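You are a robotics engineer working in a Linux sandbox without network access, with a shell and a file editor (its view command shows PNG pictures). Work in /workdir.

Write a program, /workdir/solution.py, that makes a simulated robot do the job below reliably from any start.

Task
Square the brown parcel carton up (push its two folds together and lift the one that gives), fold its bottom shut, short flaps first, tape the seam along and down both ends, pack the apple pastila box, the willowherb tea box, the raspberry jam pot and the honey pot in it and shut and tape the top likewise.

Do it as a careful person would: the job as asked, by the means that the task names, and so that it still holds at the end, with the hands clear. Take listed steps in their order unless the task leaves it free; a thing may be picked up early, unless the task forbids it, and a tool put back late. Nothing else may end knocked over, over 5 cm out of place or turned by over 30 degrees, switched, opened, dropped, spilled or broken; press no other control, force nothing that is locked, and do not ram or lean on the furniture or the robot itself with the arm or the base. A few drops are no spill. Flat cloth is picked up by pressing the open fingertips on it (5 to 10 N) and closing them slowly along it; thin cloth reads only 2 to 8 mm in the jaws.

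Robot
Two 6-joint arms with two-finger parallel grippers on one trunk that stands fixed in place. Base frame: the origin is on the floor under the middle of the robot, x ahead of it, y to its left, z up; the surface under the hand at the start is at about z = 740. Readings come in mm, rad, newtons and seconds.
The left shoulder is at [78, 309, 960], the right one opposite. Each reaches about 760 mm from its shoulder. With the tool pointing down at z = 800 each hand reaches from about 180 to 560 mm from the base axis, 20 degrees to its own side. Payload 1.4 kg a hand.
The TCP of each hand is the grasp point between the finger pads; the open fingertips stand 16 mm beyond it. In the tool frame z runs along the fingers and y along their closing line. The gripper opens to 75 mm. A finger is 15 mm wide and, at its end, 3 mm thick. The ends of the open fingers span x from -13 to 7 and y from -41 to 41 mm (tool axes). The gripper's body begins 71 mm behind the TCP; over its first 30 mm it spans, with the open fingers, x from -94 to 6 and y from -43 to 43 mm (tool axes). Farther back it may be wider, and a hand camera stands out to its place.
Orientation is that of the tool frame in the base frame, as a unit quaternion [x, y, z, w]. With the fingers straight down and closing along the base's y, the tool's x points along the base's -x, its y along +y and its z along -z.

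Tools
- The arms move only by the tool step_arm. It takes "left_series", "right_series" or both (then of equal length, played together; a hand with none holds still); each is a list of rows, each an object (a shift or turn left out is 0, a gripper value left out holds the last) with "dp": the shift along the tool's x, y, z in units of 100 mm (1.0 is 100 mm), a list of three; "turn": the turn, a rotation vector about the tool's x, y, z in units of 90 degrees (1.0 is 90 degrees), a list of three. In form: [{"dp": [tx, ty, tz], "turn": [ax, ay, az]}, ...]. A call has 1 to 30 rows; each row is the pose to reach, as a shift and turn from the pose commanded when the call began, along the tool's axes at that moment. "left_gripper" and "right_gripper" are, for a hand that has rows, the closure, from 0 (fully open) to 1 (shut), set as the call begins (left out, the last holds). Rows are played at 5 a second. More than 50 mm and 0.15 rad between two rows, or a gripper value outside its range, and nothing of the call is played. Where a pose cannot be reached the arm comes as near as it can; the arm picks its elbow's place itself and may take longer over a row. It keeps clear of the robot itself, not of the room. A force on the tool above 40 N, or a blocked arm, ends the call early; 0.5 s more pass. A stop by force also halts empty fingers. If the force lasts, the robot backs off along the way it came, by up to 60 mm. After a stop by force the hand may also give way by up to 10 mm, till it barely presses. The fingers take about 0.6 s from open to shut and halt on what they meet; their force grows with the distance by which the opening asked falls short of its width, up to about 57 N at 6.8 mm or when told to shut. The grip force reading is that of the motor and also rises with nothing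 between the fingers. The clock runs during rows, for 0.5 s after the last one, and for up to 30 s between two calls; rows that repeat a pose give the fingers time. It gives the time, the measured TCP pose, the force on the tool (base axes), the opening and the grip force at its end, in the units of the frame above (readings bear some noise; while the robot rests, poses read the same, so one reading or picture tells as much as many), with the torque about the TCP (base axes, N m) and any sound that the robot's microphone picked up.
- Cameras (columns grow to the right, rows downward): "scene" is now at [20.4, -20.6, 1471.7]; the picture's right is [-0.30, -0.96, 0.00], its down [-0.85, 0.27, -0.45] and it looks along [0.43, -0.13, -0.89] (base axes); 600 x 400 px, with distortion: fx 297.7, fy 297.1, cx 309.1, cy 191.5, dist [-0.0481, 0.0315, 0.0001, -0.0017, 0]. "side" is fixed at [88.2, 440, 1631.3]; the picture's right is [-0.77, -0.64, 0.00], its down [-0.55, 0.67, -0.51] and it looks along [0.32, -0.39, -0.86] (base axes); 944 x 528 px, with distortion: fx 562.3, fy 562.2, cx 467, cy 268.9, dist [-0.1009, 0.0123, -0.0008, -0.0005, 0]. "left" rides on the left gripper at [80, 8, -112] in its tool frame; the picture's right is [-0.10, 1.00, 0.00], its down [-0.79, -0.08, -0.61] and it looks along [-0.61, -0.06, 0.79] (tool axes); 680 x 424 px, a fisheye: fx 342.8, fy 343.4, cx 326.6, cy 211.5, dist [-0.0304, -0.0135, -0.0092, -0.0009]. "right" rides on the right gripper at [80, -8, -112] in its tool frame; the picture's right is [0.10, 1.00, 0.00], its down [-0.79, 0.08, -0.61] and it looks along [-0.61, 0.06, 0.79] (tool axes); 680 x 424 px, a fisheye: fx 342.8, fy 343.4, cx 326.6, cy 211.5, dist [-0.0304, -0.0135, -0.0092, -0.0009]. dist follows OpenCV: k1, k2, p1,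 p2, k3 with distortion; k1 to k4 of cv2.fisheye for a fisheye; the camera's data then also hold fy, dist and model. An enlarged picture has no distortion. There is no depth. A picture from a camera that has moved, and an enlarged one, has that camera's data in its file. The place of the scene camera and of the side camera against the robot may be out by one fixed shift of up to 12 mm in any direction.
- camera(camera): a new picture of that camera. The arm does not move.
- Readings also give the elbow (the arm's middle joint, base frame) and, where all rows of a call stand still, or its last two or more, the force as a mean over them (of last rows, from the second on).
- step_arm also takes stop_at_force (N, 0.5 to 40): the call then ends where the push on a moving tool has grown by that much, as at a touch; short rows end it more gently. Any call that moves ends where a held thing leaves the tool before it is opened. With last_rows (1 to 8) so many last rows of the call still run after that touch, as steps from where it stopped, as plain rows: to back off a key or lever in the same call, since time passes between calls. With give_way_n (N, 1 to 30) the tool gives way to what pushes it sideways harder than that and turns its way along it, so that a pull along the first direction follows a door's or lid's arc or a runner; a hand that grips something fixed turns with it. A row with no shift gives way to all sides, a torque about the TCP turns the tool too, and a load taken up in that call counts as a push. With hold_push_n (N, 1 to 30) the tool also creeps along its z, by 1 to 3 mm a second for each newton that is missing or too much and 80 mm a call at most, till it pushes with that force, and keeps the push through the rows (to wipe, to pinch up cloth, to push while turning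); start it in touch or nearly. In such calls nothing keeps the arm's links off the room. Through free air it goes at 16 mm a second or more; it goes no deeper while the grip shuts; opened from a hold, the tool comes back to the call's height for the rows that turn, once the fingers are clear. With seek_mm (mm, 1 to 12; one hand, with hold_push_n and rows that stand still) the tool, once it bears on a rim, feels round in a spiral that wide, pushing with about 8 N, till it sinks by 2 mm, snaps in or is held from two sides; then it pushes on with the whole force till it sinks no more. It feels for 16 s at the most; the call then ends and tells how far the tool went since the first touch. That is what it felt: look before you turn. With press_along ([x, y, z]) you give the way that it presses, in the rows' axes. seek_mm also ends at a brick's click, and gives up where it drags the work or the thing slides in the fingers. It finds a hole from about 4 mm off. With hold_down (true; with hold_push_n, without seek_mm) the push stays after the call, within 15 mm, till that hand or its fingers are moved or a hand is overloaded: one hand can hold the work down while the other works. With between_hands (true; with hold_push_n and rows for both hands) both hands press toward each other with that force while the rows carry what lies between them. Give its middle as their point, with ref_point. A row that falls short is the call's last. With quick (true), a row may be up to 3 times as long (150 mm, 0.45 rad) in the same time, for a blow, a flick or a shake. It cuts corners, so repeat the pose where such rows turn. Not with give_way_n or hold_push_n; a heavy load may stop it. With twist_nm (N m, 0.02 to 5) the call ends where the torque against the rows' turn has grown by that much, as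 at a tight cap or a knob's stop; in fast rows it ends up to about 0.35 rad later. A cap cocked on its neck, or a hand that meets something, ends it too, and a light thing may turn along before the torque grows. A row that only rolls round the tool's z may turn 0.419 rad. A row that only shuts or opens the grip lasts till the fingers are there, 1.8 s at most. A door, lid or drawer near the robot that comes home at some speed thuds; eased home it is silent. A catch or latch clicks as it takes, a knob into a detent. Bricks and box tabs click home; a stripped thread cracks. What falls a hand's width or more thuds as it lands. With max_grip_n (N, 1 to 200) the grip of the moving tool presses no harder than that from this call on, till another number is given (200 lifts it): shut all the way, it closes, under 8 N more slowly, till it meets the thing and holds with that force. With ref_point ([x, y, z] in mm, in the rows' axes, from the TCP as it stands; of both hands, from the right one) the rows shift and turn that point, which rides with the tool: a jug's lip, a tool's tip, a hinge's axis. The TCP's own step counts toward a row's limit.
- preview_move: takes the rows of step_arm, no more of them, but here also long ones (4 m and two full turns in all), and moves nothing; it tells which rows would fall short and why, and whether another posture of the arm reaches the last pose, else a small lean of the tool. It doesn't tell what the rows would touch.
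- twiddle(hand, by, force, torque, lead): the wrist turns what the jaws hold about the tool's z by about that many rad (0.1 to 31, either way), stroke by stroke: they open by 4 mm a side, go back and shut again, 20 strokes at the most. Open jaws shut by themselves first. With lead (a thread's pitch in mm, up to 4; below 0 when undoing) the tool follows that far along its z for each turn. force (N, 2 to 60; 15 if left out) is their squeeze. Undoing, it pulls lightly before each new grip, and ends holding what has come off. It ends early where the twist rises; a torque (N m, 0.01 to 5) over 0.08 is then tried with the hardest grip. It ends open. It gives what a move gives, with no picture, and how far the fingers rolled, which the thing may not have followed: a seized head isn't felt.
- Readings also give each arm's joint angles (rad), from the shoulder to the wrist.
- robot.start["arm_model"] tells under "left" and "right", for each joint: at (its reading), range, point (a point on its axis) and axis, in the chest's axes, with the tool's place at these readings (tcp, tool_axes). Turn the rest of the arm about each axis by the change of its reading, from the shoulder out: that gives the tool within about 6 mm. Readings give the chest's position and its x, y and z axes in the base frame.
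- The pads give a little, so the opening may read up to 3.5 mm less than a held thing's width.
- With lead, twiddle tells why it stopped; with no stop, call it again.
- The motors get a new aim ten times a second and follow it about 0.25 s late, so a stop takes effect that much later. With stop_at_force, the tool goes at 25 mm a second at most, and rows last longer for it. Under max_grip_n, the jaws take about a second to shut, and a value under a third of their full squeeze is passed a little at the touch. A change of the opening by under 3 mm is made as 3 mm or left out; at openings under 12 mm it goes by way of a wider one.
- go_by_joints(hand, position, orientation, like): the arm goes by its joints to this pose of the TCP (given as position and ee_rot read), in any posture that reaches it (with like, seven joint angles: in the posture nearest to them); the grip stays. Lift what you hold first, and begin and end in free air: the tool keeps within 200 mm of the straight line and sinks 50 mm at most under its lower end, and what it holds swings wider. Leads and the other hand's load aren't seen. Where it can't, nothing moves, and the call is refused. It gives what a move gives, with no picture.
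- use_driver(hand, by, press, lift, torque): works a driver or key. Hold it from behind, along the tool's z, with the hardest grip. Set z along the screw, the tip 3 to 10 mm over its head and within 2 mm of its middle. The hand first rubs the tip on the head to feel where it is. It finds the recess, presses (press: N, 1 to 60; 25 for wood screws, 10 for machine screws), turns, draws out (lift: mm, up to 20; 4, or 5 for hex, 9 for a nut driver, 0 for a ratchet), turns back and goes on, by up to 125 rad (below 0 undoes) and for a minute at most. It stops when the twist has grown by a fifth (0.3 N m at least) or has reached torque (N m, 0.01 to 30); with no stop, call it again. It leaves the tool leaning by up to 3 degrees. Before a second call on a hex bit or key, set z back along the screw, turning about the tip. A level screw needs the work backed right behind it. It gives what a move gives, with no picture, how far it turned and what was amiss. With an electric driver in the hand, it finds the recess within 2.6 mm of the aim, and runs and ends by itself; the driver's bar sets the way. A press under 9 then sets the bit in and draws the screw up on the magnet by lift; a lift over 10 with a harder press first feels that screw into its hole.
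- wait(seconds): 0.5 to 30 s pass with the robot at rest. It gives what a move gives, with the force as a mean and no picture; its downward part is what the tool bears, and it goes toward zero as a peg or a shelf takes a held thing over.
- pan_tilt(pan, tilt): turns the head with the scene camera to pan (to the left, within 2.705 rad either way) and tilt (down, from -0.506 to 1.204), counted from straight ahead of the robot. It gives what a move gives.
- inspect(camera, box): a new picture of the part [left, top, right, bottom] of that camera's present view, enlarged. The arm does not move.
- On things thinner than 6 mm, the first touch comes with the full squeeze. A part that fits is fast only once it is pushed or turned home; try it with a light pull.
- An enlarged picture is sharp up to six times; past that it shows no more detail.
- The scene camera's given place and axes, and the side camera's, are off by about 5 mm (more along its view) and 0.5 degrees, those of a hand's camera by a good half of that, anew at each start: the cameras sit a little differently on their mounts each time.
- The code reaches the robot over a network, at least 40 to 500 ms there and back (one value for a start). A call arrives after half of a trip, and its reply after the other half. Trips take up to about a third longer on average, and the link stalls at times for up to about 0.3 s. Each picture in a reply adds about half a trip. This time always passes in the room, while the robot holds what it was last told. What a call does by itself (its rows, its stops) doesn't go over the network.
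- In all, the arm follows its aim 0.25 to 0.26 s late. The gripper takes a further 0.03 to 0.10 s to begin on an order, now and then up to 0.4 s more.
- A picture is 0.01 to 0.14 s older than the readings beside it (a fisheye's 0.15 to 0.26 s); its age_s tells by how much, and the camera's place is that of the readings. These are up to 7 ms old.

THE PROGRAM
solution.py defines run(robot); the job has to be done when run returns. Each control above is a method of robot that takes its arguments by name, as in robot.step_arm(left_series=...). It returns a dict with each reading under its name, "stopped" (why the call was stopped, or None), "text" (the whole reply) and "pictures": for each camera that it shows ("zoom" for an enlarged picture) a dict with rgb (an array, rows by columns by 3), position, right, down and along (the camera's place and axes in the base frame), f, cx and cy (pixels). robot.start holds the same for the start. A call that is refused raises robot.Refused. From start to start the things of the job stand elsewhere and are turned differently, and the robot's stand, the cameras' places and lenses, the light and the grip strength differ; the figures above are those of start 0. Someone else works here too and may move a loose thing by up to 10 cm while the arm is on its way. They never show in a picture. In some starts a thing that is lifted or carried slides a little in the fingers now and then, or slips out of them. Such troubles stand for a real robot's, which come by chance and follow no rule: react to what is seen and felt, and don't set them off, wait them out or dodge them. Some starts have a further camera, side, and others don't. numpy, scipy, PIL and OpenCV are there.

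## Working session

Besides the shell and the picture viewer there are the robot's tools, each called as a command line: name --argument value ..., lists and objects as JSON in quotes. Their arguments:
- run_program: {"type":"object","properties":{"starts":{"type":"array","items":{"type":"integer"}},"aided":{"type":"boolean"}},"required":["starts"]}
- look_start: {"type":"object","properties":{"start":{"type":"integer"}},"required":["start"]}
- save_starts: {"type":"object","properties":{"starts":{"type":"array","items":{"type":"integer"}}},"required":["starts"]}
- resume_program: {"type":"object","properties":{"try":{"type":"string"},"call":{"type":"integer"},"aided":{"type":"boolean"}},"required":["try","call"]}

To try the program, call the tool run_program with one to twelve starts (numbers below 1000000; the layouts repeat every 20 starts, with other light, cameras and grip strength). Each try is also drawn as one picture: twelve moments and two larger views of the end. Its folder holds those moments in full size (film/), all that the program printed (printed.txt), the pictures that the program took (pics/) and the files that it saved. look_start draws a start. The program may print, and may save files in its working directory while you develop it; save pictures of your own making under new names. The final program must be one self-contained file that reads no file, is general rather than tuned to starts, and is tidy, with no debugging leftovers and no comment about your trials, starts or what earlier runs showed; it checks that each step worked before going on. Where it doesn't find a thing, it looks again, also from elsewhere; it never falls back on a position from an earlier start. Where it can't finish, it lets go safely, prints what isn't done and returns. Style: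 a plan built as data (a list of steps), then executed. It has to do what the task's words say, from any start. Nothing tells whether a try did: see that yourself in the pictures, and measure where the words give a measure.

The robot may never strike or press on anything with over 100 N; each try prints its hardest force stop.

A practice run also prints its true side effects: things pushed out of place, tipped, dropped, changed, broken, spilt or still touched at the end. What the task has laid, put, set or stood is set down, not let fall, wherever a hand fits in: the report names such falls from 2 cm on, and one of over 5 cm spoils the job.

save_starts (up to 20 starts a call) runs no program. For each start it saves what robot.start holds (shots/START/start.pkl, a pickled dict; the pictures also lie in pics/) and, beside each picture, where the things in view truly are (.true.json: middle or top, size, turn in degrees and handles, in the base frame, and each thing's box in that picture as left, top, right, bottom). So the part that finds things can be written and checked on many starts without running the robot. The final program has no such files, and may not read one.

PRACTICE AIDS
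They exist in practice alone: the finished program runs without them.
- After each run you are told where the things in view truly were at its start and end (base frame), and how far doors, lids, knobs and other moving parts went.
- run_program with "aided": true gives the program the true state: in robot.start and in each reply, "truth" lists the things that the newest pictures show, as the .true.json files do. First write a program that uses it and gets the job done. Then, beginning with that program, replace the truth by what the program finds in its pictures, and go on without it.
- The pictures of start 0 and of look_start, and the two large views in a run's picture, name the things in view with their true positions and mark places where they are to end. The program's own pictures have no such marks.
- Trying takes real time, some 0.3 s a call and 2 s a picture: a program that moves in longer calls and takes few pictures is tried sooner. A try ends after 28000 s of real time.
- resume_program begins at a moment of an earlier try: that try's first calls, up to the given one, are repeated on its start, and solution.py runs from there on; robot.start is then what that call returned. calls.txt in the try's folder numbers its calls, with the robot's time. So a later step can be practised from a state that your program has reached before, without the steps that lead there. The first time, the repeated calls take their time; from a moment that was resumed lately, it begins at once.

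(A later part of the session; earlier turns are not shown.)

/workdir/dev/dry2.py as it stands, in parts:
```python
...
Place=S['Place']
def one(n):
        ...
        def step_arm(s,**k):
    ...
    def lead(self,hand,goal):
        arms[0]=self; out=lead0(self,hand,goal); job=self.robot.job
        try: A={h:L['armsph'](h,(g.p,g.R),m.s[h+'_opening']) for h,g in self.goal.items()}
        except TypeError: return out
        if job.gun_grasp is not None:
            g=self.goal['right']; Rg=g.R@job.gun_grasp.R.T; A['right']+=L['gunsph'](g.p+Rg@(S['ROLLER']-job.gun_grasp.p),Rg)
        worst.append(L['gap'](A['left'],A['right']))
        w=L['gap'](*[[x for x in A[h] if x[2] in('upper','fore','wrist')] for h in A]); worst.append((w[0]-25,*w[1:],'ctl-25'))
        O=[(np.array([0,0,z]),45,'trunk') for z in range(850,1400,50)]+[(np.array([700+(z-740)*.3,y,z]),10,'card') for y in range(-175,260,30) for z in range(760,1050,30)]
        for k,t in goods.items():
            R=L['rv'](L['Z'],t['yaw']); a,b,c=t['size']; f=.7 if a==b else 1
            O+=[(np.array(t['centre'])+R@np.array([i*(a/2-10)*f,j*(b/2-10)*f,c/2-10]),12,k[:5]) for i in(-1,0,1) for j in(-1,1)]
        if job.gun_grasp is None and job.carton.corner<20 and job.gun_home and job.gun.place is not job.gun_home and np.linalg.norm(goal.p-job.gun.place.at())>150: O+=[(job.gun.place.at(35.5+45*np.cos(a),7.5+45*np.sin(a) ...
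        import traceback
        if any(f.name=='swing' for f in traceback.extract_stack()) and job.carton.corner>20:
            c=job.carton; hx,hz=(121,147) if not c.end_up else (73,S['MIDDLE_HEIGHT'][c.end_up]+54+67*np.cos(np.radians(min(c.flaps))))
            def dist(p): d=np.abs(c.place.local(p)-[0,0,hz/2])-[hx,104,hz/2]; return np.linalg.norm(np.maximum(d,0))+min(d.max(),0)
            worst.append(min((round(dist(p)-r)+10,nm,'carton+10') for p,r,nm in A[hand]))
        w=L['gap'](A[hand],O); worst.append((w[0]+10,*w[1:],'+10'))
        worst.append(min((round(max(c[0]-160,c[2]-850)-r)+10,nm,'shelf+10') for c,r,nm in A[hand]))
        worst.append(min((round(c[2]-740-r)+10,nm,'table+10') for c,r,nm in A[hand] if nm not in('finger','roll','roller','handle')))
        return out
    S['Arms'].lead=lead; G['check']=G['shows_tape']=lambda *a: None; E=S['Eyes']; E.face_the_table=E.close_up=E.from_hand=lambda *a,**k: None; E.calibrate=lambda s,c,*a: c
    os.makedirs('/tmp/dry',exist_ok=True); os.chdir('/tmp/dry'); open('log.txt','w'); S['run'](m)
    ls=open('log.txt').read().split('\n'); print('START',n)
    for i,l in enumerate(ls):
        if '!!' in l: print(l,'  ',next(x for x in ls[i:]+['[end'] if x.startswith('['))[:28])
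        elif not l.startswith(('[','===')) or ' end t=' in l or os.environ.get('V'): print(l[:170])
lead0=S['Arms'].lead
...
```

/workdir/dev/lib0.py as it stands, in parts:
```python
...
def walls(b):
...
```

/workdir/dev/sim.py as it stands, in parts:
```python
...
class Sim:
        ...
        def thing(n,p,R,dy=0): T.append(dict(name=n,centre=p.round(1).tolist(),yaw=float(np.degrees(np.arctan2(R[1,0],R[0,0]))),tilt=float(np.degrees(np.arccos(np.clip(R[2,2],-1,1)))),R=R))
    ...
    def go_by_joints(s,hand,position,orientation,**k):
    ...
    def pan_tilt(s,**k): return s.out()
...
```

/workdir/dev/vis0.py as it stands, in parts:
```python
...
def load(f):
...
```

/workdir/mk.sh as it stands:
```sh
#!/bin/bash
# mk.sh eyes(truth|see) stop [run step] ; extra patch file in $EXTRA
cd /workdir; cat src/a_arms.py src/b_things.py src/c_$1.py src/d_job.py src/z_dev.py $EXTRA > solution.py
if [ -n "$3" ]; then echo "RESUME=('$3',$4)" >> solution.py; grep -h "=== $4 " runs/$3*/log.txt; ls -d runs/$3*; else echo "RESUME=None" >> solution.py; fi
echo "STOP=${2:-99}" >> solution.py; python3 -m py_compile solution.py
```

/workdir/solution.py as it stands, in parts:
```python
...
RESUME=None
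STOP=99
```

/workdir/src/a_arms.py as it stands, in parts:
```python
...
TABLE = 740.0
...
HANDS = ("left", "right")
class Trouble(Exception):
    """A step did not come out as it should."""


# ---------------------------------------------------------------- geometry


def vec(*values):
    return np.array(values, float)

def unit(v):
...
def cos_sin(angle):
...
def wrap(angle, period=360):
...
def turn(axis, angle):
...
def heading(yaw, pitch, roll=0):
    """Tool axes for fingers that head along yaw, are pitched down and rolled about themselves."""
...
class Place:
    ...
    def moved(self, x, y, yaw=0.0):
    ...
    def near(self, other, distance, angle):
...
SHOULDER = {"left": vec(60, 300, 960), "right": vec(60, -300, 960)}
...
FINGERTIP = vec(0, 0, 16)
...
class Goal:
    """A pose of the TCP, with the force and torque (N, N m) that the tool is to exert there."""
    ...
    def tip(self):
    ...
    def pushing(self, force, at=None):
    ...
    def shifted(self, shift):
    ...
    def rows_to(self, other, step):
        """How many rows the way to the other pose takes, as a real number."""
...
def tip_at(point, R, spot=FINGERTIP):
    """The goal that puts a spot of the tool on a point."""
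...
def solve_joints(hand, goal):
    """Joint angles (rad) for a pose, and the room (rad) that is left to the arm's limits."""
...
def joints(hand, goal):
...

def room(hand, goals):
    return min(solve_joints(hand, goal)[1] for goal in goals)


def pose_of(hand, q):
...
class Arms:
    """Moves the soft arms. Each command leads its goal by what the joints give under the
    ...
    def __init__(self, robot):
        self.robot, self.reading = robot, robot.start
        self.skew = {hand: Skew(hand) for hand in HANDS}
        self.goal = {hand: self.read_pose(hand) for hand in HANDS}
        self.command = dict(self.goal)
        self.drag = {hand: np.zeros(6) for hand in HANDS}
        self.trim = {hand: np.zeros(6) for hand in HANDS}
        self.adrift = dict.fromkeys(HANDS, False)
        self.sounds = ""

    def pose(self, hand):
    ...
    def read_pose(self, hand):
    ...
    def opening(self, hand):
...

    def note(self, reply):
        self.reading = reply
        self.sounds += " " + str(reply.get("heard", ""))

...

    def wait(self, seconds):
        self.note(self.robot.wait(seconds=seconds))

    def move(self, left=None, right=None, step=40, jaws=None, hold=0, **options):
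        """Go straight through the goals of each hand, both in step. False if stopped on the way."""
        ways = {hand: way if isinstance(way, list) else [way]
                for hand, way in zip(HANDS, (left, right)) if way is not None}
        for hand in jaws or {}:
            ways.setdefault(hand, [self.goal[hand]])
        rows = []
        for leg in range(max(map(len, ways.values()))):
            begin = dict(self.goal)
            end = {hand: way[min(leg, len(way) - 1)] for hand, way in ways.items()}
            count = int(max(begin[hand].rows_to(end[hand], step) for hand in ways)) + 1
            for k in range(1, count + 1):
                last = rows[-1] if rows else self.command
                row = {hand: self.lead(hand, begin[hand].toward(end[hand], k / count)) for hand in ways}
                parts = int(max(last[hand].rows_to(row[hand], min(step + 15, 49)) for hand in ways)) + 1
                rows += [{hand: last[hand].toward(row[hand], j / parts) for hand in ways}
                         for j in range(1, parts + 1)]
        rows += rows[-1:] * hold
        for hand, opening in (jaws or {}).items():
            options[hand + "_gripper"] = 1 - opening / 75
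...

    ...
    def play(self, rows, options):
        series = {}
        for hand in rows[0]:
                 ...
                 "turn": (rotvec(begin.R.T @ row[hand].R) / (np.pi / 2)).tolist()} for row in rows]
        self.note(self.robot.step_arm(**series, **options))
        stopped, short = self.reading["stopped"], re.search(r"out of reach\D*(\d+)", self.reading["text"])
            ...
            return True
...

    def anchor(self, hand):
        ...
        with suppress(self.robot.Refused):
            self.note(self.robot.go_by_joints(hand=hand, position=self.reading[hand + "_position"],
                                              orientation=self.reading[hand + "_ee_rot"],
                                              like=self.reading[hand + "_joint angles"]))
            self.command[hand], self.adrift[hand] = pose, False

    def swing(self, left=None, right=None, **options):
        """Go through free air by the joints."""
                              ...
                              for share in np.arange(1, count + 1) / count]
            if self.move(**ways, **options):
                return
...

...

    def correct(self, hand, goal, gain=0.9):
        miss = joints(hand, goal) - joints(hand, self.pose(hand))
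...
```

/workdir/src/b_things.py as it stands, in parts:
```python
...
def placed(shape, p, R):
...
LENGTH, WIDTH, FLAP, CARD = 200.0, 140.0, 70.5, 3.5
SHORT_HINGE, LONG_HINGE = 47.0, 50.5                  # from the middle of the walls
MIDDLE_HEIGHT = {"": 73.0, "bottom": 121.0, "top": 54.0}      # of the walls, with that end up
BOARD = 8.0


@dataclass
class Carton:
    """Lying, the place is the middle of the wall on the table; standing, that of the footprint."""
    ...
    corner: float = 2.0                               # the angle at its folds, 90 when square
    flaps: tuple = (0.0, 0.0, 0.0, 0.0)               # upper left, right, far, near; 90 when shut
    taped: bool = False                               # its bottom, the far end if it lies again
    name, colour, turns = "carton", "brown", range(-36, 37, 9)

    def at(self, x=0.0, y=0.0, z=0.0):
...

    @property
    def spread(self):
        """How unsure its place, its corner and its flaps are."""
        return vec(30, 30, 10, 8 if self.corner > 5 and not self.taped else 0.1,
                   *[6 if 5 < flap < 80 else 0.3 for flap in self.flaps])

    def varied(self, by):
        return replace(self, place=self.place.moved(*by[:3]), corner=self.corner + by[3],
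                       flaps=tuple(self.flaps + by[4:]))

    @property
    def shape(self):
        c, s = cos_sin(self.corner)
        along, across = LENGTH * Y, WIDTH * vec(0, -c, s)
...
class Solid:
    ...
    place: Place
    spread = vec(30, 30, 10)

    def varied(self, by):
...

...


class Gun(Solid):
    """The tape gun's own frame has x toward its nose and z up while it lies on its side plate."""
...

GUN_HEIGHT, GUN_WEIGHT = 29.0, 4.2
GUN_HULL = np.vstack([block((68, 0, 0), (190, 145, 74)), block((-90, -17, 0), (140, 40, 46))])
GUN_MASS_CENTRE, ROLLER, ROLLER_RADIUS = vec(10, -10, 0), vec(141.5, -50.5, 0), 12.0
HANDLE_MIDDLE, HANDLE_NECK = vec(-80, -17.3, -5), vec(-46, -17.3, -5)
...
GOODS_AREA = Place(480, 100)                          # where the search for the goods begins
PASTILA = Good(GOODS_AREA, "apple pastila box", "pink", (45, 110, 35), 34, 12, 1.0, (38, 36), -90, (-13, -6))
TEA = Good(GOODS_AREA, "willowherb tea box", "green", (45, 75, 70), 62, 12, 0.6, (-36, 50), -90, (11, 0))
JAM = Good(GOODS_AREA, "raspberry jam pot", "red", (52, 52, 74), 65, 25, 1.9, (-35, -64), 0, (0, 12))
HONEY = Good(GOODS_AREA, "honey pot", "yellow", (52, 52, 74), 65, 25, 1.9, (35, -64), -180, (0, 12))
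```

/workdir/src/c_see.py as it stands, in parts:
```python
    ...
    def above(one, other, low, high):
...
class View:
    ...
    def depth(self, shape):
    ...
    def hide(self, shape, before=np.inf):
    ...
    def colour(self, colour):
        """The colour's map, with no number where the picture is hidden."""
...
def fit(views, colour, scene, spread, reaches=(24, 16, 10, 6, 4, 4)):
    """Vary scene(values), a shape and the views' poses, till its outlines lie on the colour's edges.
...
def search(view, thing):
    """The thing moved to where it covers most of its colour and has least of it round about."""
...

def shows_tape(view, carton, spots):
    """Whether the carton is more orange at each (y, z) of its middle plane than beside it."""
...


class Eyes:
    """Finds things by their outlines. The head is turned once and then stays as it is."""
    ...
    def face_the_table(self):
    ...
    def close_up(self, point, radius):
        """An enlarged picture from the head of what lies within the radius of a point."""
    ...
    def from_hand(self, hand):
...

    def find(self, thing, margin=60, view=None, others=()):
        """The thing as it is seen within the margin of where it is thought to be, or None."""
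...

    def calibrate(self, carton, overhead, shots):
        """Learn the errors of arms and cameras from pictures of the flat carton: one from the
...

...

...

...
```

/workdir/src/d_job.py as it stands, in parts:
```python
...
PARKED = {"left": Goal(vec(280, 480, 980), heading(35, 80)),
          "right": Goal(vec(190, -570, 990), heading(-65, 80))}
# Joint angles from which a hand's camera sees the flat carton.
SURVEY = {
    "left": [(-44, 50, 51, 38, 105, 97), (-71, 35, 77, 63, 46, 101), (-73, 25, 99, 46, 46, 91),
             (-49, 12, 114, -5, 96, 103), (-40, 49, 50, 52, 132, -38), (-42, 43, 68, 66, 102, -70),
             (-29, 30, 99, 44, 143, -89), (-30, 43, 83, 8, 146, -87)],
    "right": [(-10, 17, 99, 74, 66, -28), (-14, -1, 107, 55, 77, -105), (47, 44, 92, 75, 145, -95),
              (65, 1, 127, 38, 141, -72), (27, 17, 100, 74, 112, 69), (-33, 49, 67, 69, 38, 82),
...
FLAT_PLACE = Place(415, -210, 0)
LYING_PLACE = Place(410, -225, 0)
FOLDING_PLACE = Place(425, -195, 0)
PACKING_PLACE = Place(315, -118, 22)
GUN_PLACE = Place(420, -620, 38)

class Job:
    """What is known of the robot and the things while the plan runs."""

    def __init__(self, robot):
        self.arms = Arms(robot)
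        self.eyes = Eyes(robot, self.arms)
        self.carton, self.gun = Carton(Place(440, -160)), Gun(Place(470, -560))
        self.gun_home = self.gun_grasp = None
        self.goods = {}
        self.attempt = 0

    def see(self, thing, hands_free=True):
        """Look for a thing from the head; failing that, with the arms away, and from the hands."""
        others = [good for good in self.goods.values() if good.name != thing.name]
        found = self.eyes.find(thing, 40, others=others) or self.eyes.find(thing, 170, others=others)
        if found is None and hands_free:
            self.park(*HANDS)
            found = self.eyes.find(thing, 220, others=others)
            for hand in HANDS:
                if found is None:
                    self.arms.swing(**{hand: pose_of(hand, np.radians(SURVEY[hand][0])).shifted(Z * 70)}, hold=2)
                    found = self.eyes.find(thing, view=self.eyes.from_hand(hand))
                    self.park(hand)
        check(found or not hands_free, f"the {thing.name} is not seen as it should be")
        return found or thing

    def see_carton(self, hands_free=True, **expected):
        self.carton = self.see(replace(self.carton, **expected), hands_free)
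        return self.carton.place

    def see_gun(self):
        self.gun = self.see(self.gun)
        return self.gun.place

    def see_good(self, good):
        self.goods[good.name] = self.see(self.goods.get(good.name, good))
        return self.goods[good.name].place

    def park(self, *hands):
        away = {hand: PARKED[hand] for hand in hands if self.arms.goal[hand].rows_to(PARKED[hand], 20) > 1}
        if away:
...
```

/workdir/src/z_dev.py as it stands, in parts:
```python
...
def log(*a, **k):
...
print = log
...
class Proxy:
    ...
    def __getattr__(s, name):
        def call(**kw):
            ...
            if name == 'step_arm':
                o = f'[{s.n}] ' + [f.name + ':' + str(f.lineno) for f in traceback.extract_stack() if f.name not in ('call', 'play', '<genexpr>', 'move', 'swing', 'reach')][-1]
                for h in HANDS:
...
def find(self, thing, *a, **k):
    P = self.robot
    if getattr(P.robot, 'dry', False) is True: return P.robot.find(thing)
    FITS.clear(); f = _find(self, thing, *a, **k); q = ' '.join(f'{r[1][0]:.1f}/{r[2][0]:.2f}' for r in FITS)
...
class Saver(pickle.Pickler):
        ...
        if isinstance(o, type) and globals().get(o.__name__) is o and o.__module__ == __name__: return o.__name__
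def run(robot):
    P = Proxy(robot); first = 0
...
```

```bash
cd /workdir && cp -r src src_071 && python3 - <<'E'
import re
f='src/a_arms.py'; s=open(f).read()
s=s.replace('''    """A step did not come out as it should."""

''','''    """A step did not come out as it should."""


def check(condition, complaint):
    if not condition:
        raise Trouble(complaint)

''',1)
a=s.index('    def move(self'); b=s.index('        for hand in jaws or {}:')
s=s[:a]+'''    def miss(self, hand):
        return np.linalg.norm(self.goal[hand].tip - self.pose(hand).tip)

    def move(self, left=None, right=None, within=32, **options):
        """Go straight through the goals of each hand, both in step, and end that near the last."""
        ways = {hand: way if isinstance(way, list) else [way]
                for hand, way in zip(HANDS, (left, right)) if way is not None}
        self.follow(dict(ways), **options)
        self.check_arrival({hand: way[-1] for hand, way in ways.items()}, within)

    def check_arrival(self, ends, within):
        check(not self.reading["stopped"], f"a move was stopped ({self.reading['stopped']})")
        for hand, end in ends.items():
            check(np.linalg.norm(end.tip - self.pose(hand).tip) < within, f"the {hand} hand is held up")

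    def follow(self, ways, step=40, jaws=None, hold=0, **options):
        """Play the rows for these ways. False if that ended early."""
'''+s[b:]
a=s.index('            if self.move(**ways, **options):'); b=s.index('    def correct(')
s=s[:a]+'''            if self.follow(ways, **options) or self.reading["stopped"]:
                break
        self.check_arrival(ends, 40)

    def reach(self, left=None, right=None, **options):
        """Move, then take out what the hands have fallen short by."""
        self.move(left, right, within=45, **options)
        off = {hand: self.goal[hand] for hand, way in zip(HANDS, (left, right))
               if way is not None and self.miss(hand) > 2.5}
        for hand, goal in off.items():
            lag = joints(hand, goal) - joints(hand, self.pose(hand))
            self.trim[hand] = np.clip(self.trim[hand] + 0.8 * lag, -0.06, 0.06)
        if off:
            self.move(**off, within=20)
'''
open(f,'w').write(s)

f='src/b_things.py'; s=open(f).read()
s=s.replace('''    def varied(self, by):
        return replace(self, place=self.place.moved(*by[:3]), corner''','''    @property
    def other_states(self):
        """What else it may look like after a step has gone wrong."""
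        if self.end_up:
            states = [replace(self, corner=90, flaps=flaps) for flaps in FOLDS]
            return states + [replace(self, end_up="", flaps=FOLDS[0])] * (max(self.flaps) < 25)
        standing = replace(self, end_up="top" if self.taped else "bottom", corner=90)
        if self.taped:
            return [standing, replace(standing, end_up="bottom", flaps=FOLDS[-1], taped=False)]
        return [standing] + [replace(self, corner=corner) for corner in (2, 15, 30, 45, 60, 75, 90)]

    def varied(self, by):
        return replace(self, place=self.place.moved(*by[:3]), corner''')
s=s.replace('''BOARD = 8.0
''','''BOARD = 8.0
# How the upper left, right, far and near flap rest as they are folded one by one; 90 is shut.
FOLDS = ((0, 0, 0, 0), (56, 0, 0, 0), (56, 50, 0, 0), (84, 87, 42, 0), (85, 86, 42, 42), (90, 90, 90, 90))
''')
s=s.replace("    flaps: tuple = (0.0, 0.0, 0.0, 0.0)               # upper left, right, far, near; 90 when shut\n","    flaps: tuple = FOLDS[0]\n")
s=s.replace("*[6 if 5 < flap < 80 else 0.3 for flap in self.flaps])","*[8 if 12 < flap < 80 else 1.5 if self.end_up and flap < 80 else 0.2 for flap in self.flaps])")
s=s.replace("34, 12, 1.0, (38, 36), -90, (-13, -6))","34, 12, 1.0, (-38, 39), -90, (13, -12))").replace("62, 12, 0.6, (-36, 50), -90, (11, 0))","62, 12, 0.6, (36, 50), -90, (-12, 0))")
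open(f,'w').write(s)

f='src/c_see.py'; s=open(f).read()
a=s.index('    def find(self'); b=s.index('    def calibrate(')
s=s[:a]+'''    def find(self, thing, margin=60, view=None, others=(), or_else=()):
        """The thing as it is seen within the margin of where it is thought to be, or None.
        Other states that it may be in are taken if they fit better."""
        shape = thing.shape
        middle = shape[:, 0].mean(0)
        size = (np.linalg.norm(shape[:, 0] - middle, axis=1) + np.linalg.norm(shape[:, 1], axis=1) / 3).max()
        view = view or self.close_up(middle, size + margin)
        for other in others:
            view.hide(other.shape, np.linalg.norm(middle - view.pose.p))
        matches = [match(view, state) for state in (thing, *or_else)]
        fitting, found = matches[np.argmax([fitting - 0.015 * (k > 0) for k, (fitting, _) in enumerate(matches)])]
        return found if fitting > thing.least_fit else None

'''+s[b:]
s=s.replace('''def shows_tape(''','''def match(view, thing):
    """The share of its outline that fits where the thing fits best, and the thing there."""
    best = (0.0, None)
    for searching in (False, True):
        guess = search(view, thing) if searching else thing
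        by, in_sight, fitting = fit([view], thing.colour, lambda by: (guess.varied(by).shape, [view.pose]),
                                    guess.spread)
        found = guess.varied(by)
        filling = view.colour(thing.colour)[view.cells][np.isfinite(view.depth(found.shape))]
        if in_sight[0] > 0.25 and (filling > 0.7).sum() > 0.03 * len(filling) and fitting[0] > best[0]:
            best = (fitting[0], found)
        if best[0] > 0.8:
            break
    return best


def shows_tape(''')
open(f,'w').write(s)
f='src/b_things.py'; s=open(f).read()
s=s.replace('''    name, colour, turns = "carton", "brown", range(-36, 37, 9)
''','''    name, colour, turns, least_fit = "carton", "brown", range(-36, 37, 9), 0.7
''').replace('''    spread = vec(30, 30, 10)
''','''    spread, least_fit = vec(30, 30, 10), 0.45
''')
open(f,'w').write(s)
E
grep -h "see carton" runs/071*/log.txt runs/061*/log.txt | awk '{print $NF}' | cut -d/ -f2 | sort -n | head -40 | tr '\n' ' '; grep -n "correct(" src/*.py
```

```text
0.18 0.24 0.25 0.26 0.27 0.28 0.29 0.30 0.32 0.34 0.38 0.42 0.42 0.43 0.45 0.47 0.48 0.48 0.55 0.67 0.72 0.74 0.75 0.76 0.79 0.80 0.80 0.80 0.80 0.81 0.81 0.81 0.82 0.82 0.82 0.82 0.83 0.83 0.83 0.84 
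```

```bash
cd /workdir && sed -i 's/range(-36, 37, 9), 0.7$/range(-36, 37, 9), 0.62/' src/b_things.py && python3 - <<'E'
s=open('src/d_job.py').read()
head=s[:s.index('class Job:')]
body='''class Job:
    """What is known of the robot and the things while the plan runs."""

    def __init__(self, robot):
        self.arms = Arms(robot)
        self.eyes = Eyes(robot, self.arms)
        self.carton, self.gun = Carton(Place(440, -160)), Gun(Place(470, -560))
        self.gun_home = self.gun_grasp = self.good_in_hand = None
        self.goods = {}                               # those that were seen and are not packed
        self.attempt = 0

    def see(self, thing, hands_free=True, or_else=()):
        """Look for a thing from the head; failing that, with the arms away, and from the hands."""
        find = partial(self.eyes.find, thing, or_else=or_else,
                       others=[good for good in self.goods.values() if good.name != thing.name])
        found = find(40) if not or_else else None
        found = found or find(170)
        if found is None and hands_free:
            self.park(*HANDS)
            found = find(260)
            for hand in HANDS:
                if found is None:
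                    self.arms.swing(**{hand: LOOKING[hand]}, hold=2)
                    found = find(view=self.eyes.from_hand(hand))
                    self.park(hand)
        check(found, f"the {thing.name} is not seen as it should be")
        return found

    def see_carton(self, hands_free=True, **expected):
        self.carton = replace(self.carton, **expected)
        self.carton = self.see(self.carton, hands_free)
        return self.carton.place

    def see_gun(self):
        self.gun = self.see(self.gun)
        return self.gun.place

    def see_good(self, good):
        self.goods[good.name] = self.see(self.goods.get(good.name, good))
        return self.goods[good.name].place

    def park(self, *hands):
        away = {hand: PARKED[hand] for hand in hands if self.arms.goal[hand].rows_to(PARKED[hand], 20) > 1}
        if away:
            self.arms.swing(**away)

    def approach(self, place, see, hover, **options):
        """Bring the hands to their hover goals at a thing, till it is seen to have stayed put."""
        for _ in range(4):
            goals = hover(place)
            self.arms.swing(**goals, **options)
            place, before = see(), place
            if place.near(before, 12, 6):
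                if any(self.arms.goal[hand].rows_to(goal, 20) > 1 for hand, goal in goals.items()):
                    self.arms.swing(**goals)
                return place
        raise Trouble("a thing does not stay where it is")

    def holds(self, hand, width):
        return abs(self.arms.opening(hand) - width) < 2.5 + width / 8

    def pinch_flap(self, hand):
        self.arms.move(jaws={hand: 0}, hold=2, max_grip_n=200)
        check(self.holds(hand, CARD), f"the {hand} hand missed a flap")


def leaning(lean):
    """The turn that makes an upright thing lean toward x and y by these angles."""
    return turn(Y, lean[0]) @ turn(X, -lean[1])


def leaned_in(hand, point, R, spot=0 * Z):
    """A spot of the tool on a point, the hand leaning toward its shoulder as the reach demands."""
    toward = unit((SHOULDER[hand] - point)[:2])
    goals = [tip_at(point, leaning(toward * lean) @ R, spot) for lean in range(0, 40, 2)]
    return max(goals, key=lambda goal: min(room(hand, goal), 0.08))


def prodding(hand, place, point, lean, spot=FINGERTIP):
    """A fingertip on a point, from the hand's own side: the jaws lie along the place's y and the
    hand leans outward. It is pitched as steeply as the arm's reach allows."""
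    tilt = place.R @ turn(X, -lean if hand == "left" else lean)
    goals = [tip_at(point, tilt @ heading(0, pitch), spot) for pitch in range(86, 40, -3)]
    return max(goals, key=lambda goal: min(room(hand, goal), 0.3))


def from_end(place, side, lean, tipped=0.0, flip=1):
    """Tool axes for a hand at the carton's left (1) or right (-1) end with the jaws across the
    carton, leaning outward, the fingers tipped away from the robot. With flip -1 the sloping
    edge of the fingers is on the outside."""
    (c, s), (ct, st) = cos_sin(lean), cos_sin(tipped)
    down, outward = vec(st, 0, -ct), side * Y
    x, z = flip * (outward * c + down * s), down * c - outward * s
    return place.R @ np.c_[x, np.cross(z, x), z]


def look_around(job):
    """Find the things, and learn from the flat carton how hands and cameras truly stand."""
    arms, eyes = job.arms, job.eyes
    job.park(*HANDS)
    eyes.face_the_table()
    place, shots = job.see_carton(), []
    for hand in HANDS:
        for angles in SURVEY[hand]:
            arms.swing(**{hand: pose_of(hand, np.radians(angles))}, hold=2)
            shots.append((hand, arms.read_pose(hand), eyes.from_hand(hand)))
        job.park(hand)
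    check(job.see_carton().near(place, 2, 1), "the carton was moved while it was measured")
    job.carton = eyes.calibrate(job.carton, eyes.close_up(place.at(0, -WIDTH / 2), 215), shots)


# ---------------------------------------------------------------- squaring and turning the carton

def slide_flat_carton(job):
    """Draw the flat carton with two fingertips to where both hands have room at its folds."""
    arms = job.arms

    def fingers(place, height, force=0.0):
        point = place.at(0, -70, 2 * CARD + height)
        return leaned_in("right", point, heading(place.yaw, 90), FINGERTIP).pushing(-Z * force)

    for force in (6, 8, 10):
        place = job.approach(job.carton.place, job.see_carton, lambda at: {"right": fingers(at, 85)},
                             jaws={"right": 75})
        arms.move(right=[fingers(place, 15), fingers(place, 0, force)], step=15)
        arms.move(right=fingers(FLAT_PLACE, 0, force), step=12, within=50)
        arms.move(right=fingers(FLAT_PLACE, 70), step=20)
        if job.see_carton(place=FLAT_PLACE).near(FLAT_PLACE, 35, 9):
            return
    raise Trouble("the flat carton does not slide")


def open_carton(job):
    """Push the two folds together and lift the right one, which gives, till the walls stand."""
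    arms, gape = job.arms, (15, 19, 11)[job.attempt % 3]
    upper_finger = vec(4, gape / 2 + 2.5, 16)         # level with the fold when the other is on the table
    first = job.carton.corner if job.carton.corner > 6 else 0

    def tips(place, corner=0.0, gap=0.0, heights=(0.0, 0.0), force=0.0):
        c, s = cos_sin(corner)
        left = place.at(-10, LENGTH / 2 + gap, heights[0])
        right = place.at(-10, -LENGTH / 2 - WIDTH * c - gap, WIDTH * s + heights[1])
        push, down = unit(left - right) * force, Z * min(force, 2)
        planted = down + Z * force / 3 if corner < 70 else 0
        return {"left": prodding("left", place, left, 23 + corner / 10).pushing(-push * vec(1, 1, 0) - planted),
                "right": prodding("right", place, right, 24, upper_finger).pushing(
                    push if corner else push - down)}

    def too_far_apart():
        return (np.linalg.norm(arms.pose("left").tip - arms.pose("right").tip)
                - np.linalg.norm(arms.goal["left"].tip - arms.goal["right"].tip))

    place = job.approach(job.carton.place, job.see_carton, lambda at: tips(at, first, 14, (115, 90)),
                         jaws={"left": 0, "right": gape})
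    arms.reach(**tips(place, first, 14, (20, 28)))
    arms.move(**tips(place, first, 14, (-8, 0)), step=10)
    low = (arms.pose("left").tip[2] - TABLE,
           0 if first else (arms.pose("right").p + arms.pose("right").R @ upper_finger)[2] - TABLE)
    for force in (4,) if first else (6, 12, 18):
        arms.move(**tips(place, first, -3, low, force), step=5)
        check(too_far_apart() > -25, "a fingertip slipped off a fold")
    extra = 0.0
    for corner, force, at in ((20, 14, place), (38, 11, place), (52, 8, place), (64, 5, place),
                              (76, 4, LYING_PLACE), (90, 4, LYING_PLACE)):
        if corner > first:
            arms.move(**tips(at, corner, -3, (low[0] if at is place else 16, 0), force + extra), step=10, within=55)
            extra = np.clip(extra + 0.12 * (too_far_apart() + 5), -2, 8)
    job.see_carton(False, place=LYING_PLACE, corner=98)


def set_corners(job):
    """Press the walls over beyond the square and hold them there, so that they spring back to it."""
    arms, place = job.arms, job.carton.place

    def fold(corner, height=0.0):
        c, s = cos_sin(corner)
        return prodding("right", place, place.at(-10, -LENGTH / 2 - WIDTH * c, WIDTH * s + height), 24,
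                        vec(4, 10, 16))

    def top(corner, height=0.0):
        c, s = cos_sin(corner)
        return tip_at(place.at(0, 10 - WIDTH * c, 2 * CARD + WIDTH * s + height), from_end(place, 1, 55))

    beside = prodding("left", place, place.at(-10, 122, 60), 32)
    arms.move(right=fold(92).pushing(-Z * 3), left=arms.goal["left"].slack, step=15)
    arms.move(left=[beside, tip_at(place.at(0, 170, 180), top(90).R), top(110, 35)])
    arms.move(right=[fold(a).pushing(-Z * 3) for a in (102, 112)], step=12, jaws={"left": 50})
    arms.move(left=top(112).pushing(-Z * 3), step=15)
    arms.move(left=[top(a).pushing(-Z * 6) for a in (124, 135)], right=[fold(112, 20), fold(95, 50)], step=12)
    arms.wait(8)
    arms.move(left=[top(120), top(105), top(90, 5), top(90, 50)], step=12)
    job.park(*HANDS)
    job.see_carton(corner=90)
    check(job.carton.square, "the walls do not stay square")


def stand_carton(job, end_up, to):
    """Take it by the upper one of its near flaps and turn that end up."""
    arms = job.arms

    def on_flap(place, tilt, height=0.0, radius=48):
        c, s = cos_sin(tilt)
        along, across = LONG_HINGE + radius, WIDTH / 2 + CARD / 2
        point = place.at(across * s - along * c, 12,
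                         (MIDDLE_HEIGHT[end_up] + along) * s + (MIDDLE_HEIGHT[""] + across) * c + height)
        return tip_at(point, from_end(place, 1, 66, min(90 - tilt, 72)))

    job.park("right")
    place = job.approach(job.carton.place, job.see_carton, lambda at: {"left": on_flap(at, 0, 100, 95)},
                         jaws={"left": 50})
    arms.reach(left=on_flap(place, 0, 2, 92), step=20)
    arms.move(left=on_flap(place, 0, 2), step=12)
    arms.move(left=on_flap(place, 18, 15), jaws={"left": 22}, step=12)
    job.pinch_flap("left")
    arms.move(left=[on_flap(place, 40, 17), on_flap(FOLDING_PLACE, 70, 24), on_flap(to, 90, 28)], step=15)
    standing = on_flap(to, 90, 3)
    arms.move(left=standing, step=8)
    arms.move(jaws={"left": 30}, hold=2)
    arms.move(left=[standing.shifted(to.R @ vec(0, 25, 50)), standing.shifted(vec(-30, 130, 80))], step=20)
    job.see_carton(place=to, end_up=end_up)


def by_end_walls(place, height, gap=0.0, force=0.0, x=0.0):
    """The shut fingertips of both hands on the end walls."""
    return {hand: tip_at(place.at(x, side * (105 + gap), height),
                         place.R @ turn(X, -37 * side) @ heading(0, 62)).pushing(place.R @ Y * -side * force)
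            for hand, side in zip(HANDS, (1, -1))}


def take_by_end_walls(job, height, force, x=0.0):
    over = MIDDLE_HEIGHT[job.carton.end_up] + 130
    place = job.approach(job.carton.place, job.see_carton, lambda at: by_end_walls(at, over, 40),
                         jaws={"left": 0, "right": 0})
    job.arms.reach(**by_end_walls(place, height, 16, x=x))
    job.arms.move(**by_end_walls(place, height, 0, 1, x), step=8)
    job.arms.move(**by_end_walls(place, height, 0, force, x), step=8)


def leave_end_walls(job, place, height):
    job.arms.swing(**by_end_walls(place, height, 25), step=12)
    job.arms.move(**by_end_walls(place, 230, 50))


def shift_carton(job, to, force):
    """Slide the standing carton between the hands, unless it stands near enough."""
    height = 88
    for distance, angle in ((14, 5), (20, 7), (25, 9)):
        if job.carton.place.near(to, distance, angle):
            return
        take_by_end_walls(job, height, force)
        job.arms.reach(**by_end_walls(to, height + 3, 0, force), step=10)
        leave_end_walls(job, to, height)
        job.see_carton(place=to)
    check(job.carton.place.near(to, 30, 10), "the carton does not slide to its place")


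def tip_carton(job):
    """Lift it between two fingertips near its front, so that it swings onto its side."""
    arms, off_middle = job.arms, 46
    take_by_end_walls(job, 112, 6, -off_middle)
    arms.move(**by_end_walls(job.carton.place, 180, 0, 6, 10), step=8, hold=5)
    for height in (150, MIDDLE_HEIGHT[""] + off_middle - 4):
        arms.move(**by_end_walls(LYING_PLACE, height, 0, 6, -9), step=8)
    leave_end_walls(job, LYING_PLACE, height)
    job.see_carton(place=LYING_PLACE, end_up="", corner=90, flaps=FOLDS[0], taped=True)


# ---------------------------------------------------------------- folding the flaps

def across_short_flaps(carton, y, z, tipped=18, force=0.0):
    """The right hand's fingertips over the left short flap and its heel over the right one."""
    goal = tip_at(carton.at(-5, y, z), from_end(carton.place, -1, 37, tipped, -1))
    return goal.pushing(-Z * force).pushing(-Z * force, carton.at(-5, y - 110, z))


def fold_left_flap(job):
    """Bend it in the jaws, which does not push the walls askew, then press it on down."""
    arms, first = job.arms, job.carton.flaps[0]

    def on_flap(place, angle, lean, radius=48, gape=0.0, force=0.0, pitch=72):
        c, s = cos_sin(angle)
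        point = replace(job.carton, place=place).at(-10, 101.75 - radius * s, radius * c - 2 * CARD)
        return tip_at(point, place.R @ turn(X, lean) @ heading(0, pitch), vec(0, gape / 2, 16)).pushing(
            place.R @ vec(0, -min(c / 2, 0.25), -1) * force)

    job.park("left")
    flap = partial(on_flap, job.approach(job.carton.place, job.see_carton,
                                         lambda at: {"right": on_flap(at, first, 0, 98, pitch=58)},
                                         jaws={"right": 50}))
    arms.reach(right=flap(first, first), step=15)
    job.pinch_flap("right")
    arms.move(right=[flap(first, first, force=3), flap(28, 28, force=6)], step=10)
    check(job.holds("right", CARD), "the left flap is blocked")
    arms.move(right=[flap(a, a, force=6) for a in (45, 61)], step=10, within=20)
    arms.move(right=flap(76, 58, 52, 14, 6), jaws={"right": 14}, step=10)
    arms.move(right=[flap(92, 45, 52, 40, 5.5), flap(108, 35, 50, 40, 4.5)], jaws={"right": 40}, step=10, hold=8)
    arms.move(right=[flap(60, 35, 55, 40), flap(35, 25, 95, 40), flap(25, 10, 125, pitch=58)], step=20)
    job.see_carton(flaps=FOLDS[1])


def fold_right_flap(job):
    """Push it in against the left hand, which braces the other end."""
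    arms, carton = job.arms, job.carton
    left = carton.place.R @ Y

    def brace(gap, z=-22, force=0.0):
        return tip_at(carton.at(0, 105 + gap, z), from_end(carton.place, 1, 56)).pushing(-left * force)

    def on_flap(angle, radius, gap=0.0, force=0.0):
        c, s = cos_sin(angle)
        goal = across_short_flaps(carton, radius * s - 101.75 - (gap + 5) * c, radius * c + gap * s, 38 - angle / 5)
        return goal.shifted(carton.place.R @ X * 3).pushing((left * c - Z * s) * force)

    arms.swing(brace(45, 45), on_flap(0, 110, 35), jaws={"left": 60, "right": 0})
    arms.reach(brace(18), on_flap(0, 55, 18), step=20)
    for angle, force in ((10, 4), (35, 5.5), (65, 5), (95, 4)):
        arms.move(brace(0, force=max(force * cos_sin(angle)[0], 0)), on_flap(angle, 55, 0, force), step=10)
    arms.move([brace(20), brace(60, 45)], [on_flap(60, 60, 15), across_short_flaps(carton, -30, 65)], step=15)
    job.see_carton(False, flaps=FOLDS[2])


def hold_short_flaps(job):
    """Keep both down with the right hand, so that a long flap can pass over them."""
    arms, across = job.arms, partial(across_short_flaps, job.carton)
    if arms.goal["right"].rows_to(across(-30, 65), 50) > 2:
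        arms.swing(right=across(-60, 110), jaws={"right": 0})
    arms.reach(right=across(62, 58))
    arms.move(right=[across(62, 20), across(57, -3, force=2.5)], step=10, within=22)
    job.see_carton(False, flaps=(88, 92, 0, 0))


def on_long_flap(carton, side, angle, y=70, radius=51, force=0.0):
    """The left hand's jaws about the left corner of the far (1) or near (-1) long flap."""
    c, s = cos_sin(angle)
    hinge = vec(side * 71.75, y, -CARD)
    goal = tip_at(carton.at(*(hinge + radius * vec(-side * s, 0, c))),
                  from_end(carton.place, 1, 82, side * angle))
    return goal.pushing(-Z * force, carton.at(*hinge))


def take_long_flap(job, flap, angle):
    job.arms.swing(left=flap(angle, 165, 62), jaws={"left": 52})
    job.arms.reach(left=flap(angle, 125, 54))
    job.arms.move(left=flap(angle), step=15)
    job.pinch_flap("left")


def leave_long_flap(job, flap, angle):
    job.arms.move(left=flap(angle), step=15)
    job.arms.move(jaws={"left": 22}, hold=2)
    job.arms.move(left=flap(angle, 145, 60), step=20)


def spread_long_flaps(job):
    """Bend them a little outward, as they block the short ones when they lean in."""
    for side in (1, -1):
        flap = partial(on_long_flap, job.carton, side)
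        take_long_flap(job, flap, 0)
        job.arms.move(left=[flap(0, force=8), flap(-20, force=8)], step=10, hold=10)
        leave_long_flap(job, flap, -4)
        job.see_carton()


def fold_long_flap(job, side):
    """Take a long flap by its corner and crease it over the short ones."""
    arms, carton, index = job.arms, job.carton, 2 if side > 0 else 3
    flap = partial(on_long_flap, carton, side)
    take_long_flap(job, flap, carton.flaps[index])
    arms.move(left=[flap(a, force=1 + a / 8) for a in np.linspace(carton.flaps[index], 35, 4)[1:]], step=10, within=20)
    if side > 0:
        arms.move(right=[across_short_flaps(carton, *spot) for spot in ((45, 60), (20, 100), (-60, 100))], step=20)
    arms.move(left=[flap(a, force=1 + a / 8) for a in (50, 66, 80)], step=10)
    if arms.miss("left") > 10:
        arms.move(left=flap(73, force=10), step=10)
    arms.wait(25)
    arms.move(left=flap(62, force=4), step=15)
    leave_long_flap(job, flap, 45)
    job.park("right")
    job.see_carton(flaps=FOLDS[index + 1])
    check(job.carton.flaps[index] > 25, "a long flap does not stay bent")


# ---------------------------------------------------------------- taping

def shift_gun(job, to):
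    """Carry the gun by the middle of its handle to another place on the table."""
    arms = job.arms

    def handle(place, height=0.0):
        return leaned_in("right", place.at(*HANDLE_MIDDLE) + Z * (GUN_HEIGHT + height), heading(place.yaw, 90))

    def carried(place, height):
        return handle(place, height).pushing(Z * GUN_WEIGHT, place.at(*GUN_MASS_CENTRE))

    job.park(*HANDS)
    place = job.approach(job.see_gun(), job.see_gun, lambda at: {"right": handle(at, 85)}, jaws={"right": 62})
    arms.reach(right=handle(place, 25), step=20)
    arms.move(right=handle(place), step=15, within=15)
    arms.move(jaws={"right": 0}, hold=3, max_grip_n=200)
    check(job.holds("right", HANDLE_WIDTH), "the hand missed the tape gun's handle")
    job.gun_home = job.gun_home or place
    arms.move(right=[carried(place, 30), carried(to, 30)], step=20)
    arms.move(right=[carried(to, 3), handle(to, -2)], step=10)
    arms.move(jaws={"right": 62}, hold=2)
    arms.move(right=handle(to, 90))
    job.gun = Gun(to)
    job.park("right")
    check(job.see_gun().near(to, 25, 10), "the tape gun did not come to its place")


def return_gun(job):
    shift_gun(job, job.gun_home)


def gun_at(job, roller, R, push=0 * Z):
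    """The right hand's goal that puts the gun's roller on a point, with R as the gun's axes."""
    goal = Goal(roller + R @ (job.gun_grasp.p - ROLLER), R @ job.gun_grasp.R)
    return goal.pushing(Z * GUN_WEIGHT, roller + R @ (GUN_MASS_CENTRE - ROLLER)).pushing(push, roller)


def gun_lying(job, place, height):
    return gun_at(job, place.at(*ROLLER) + Z * (GUN_HEIGHT + height), place.R)


def gun_taping(job, y, z, tilt=0.0, push=(0.0, 0.0)):
    """The gun upright in the plane of the seam, its handle tilted toward the left end."""
    c, s = cos_sin(tilt)
    nose, R = vec(0, -s, -c), job.carton.place.R
    return gun_at(job, job.carton.at(0, y, z), R @ np.c_[nose, np.cross(-X, nose), -X], R @ vec(0, *push))


def take_gun(job):
    """Grip the neck of its handle so that the hand is level when the gun is upright."""
    arms = job.arms

    def neck(place, height=0.0):
        return Goal(place.at(*HANDLE_NECK) + Z * (GUN_HEIGHT + height), heading(place.yaw + 180, 90))

    def gun_laid_ready():
        if not job.see_gun().near(GUN_PLACE, 25, 10):
            shift_gun(job, GUN_PLACE)
        return job.gun.place

    job.park(*HANDS)
    place = job.approach(gun_laid_ready(), gun_laid_ready, lambda at: {"right": neck(at, 100)}, jaws={"right": 62})
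    arms.reach(right=neck(place, 30), step=20)
    arms.move(right=neck(place), step=15, within=15)
    arms.move(jaws={"right": 0}, hold=3, max_grip_n=200)
    check(job.holds("right", HANDLE_WIDTH), "the hand missed the tape gun's handle")
    job.gun_grasp = Goal(HANDLE_NECK, heading(180, 90))
    job.eyes.in_hand["right"] = placed(GUN_HULL, job.gun_grasp.inverse.p, job.gun_grasp.inverse.R)
    arms.move(right=gun_lying(job, place, 120), step=20)


def put_gun(job):
    arms = job.arms
    if arms.goal["right"].R[2, 2] > -0.7:
        arms.swing(right=gun_taping(job, -260, 60))
    arms.swing(right=gun_lying(job, GUN_PLACE, 120))
    arms.move(right=gun_lying(job, GUN_PLACE, 20), step=20)
    lying = gun_lying(job, GUN_PLACE, 0)
    arms.move(right=[lying, lying.slack], step=8)
    arms.move(jaws={"right": 62}, hold=2)
    job.gun, job.gun_grasp, job.eyes.in_hand["right"] = Gun(GUN_PLACE), None, None
    arms.move(right=lying.slack.shifted(Z * 110))


def roller_at(job, goal):
    """Where the roller is for this pose of the hand, along the carton's y and z."""
    roller = goal @ job.gun_grasp.inverse @ Goal(ROLLER, np.eye(3))
    return (job.carton.place.R.T @ (roller.p - job.carton.at()))[1:]


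def roll(job, *goals):
    """Lead the roller through these goals, and give by how much it ends off the last."""
    job.arms.move(right=list(goals), step=8)
    off = roller_at(job, job.arms.pose("right")) - roller_at(job, goals[-1])
    check(np.abs(off).max() < 18 and job.holds("right", HANDLE_WIDTH), "the tape gun's roller is off its way")
    return off


def press_roller(job, y, z, tilt, push):
    """Press the roller on the carton, and give by how much that surface is off."""
    way, off = unit(vec(*push)), 0.0
    while abs(off) < 24:
        beyond = roll(job, gun_taping(job, *(vec(y, z) + off * way), tilt, push)) @ way
        off += beyond
        if abs(beyond) < 4 or off * beyond <= 0:
            return off * way.sum()
    raise Trouble("the roller does not bear on the carton")


def tape_seam(job):
    """While the left hand holds the flaps shut, roll the tape up the right end and along the seam."""
    arms, gun = job.arms, partial(gun_taping, job)

    def holder(y, z, force=0.0):
        x = FLAP * np.diff(np.sin(np.radians(job.carton.flaps[2:])))[0] / 2 * (z > 25)
        return tip_at(job.carton.at(x, y, z), from_end(job.carton.place, 1, 48)).pushing(-Z * force)

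    arms.swing(left=holder(70, 85), right=gun(-260, 20), jaws={"left": 75})
    check(job.see_carton(False).near(FOLDING_PLACE, 35, 11), "the carton has left its place")
    arms.reach(left=holder(55, 65))
    arms.move(left=holder(55, 30, 1), step=10)
    arms.move(jaws={"left": 50}, hold=2)
    arms.move(left=[holder(55, 15, 7), holder(55, 0, 19)], step=8)
    check(abs(arms.pose("left").tip[2] - job.carton.at()[2]) < 8, "the long flaps are not held shut")
    job.see_carton(False, flaps=FOLDS[-1])
    arms.reach(right=gun(-135, -TAB), step=20)
    dy = press_roller(job, -116, -TAB, 0, (4.3, 0))
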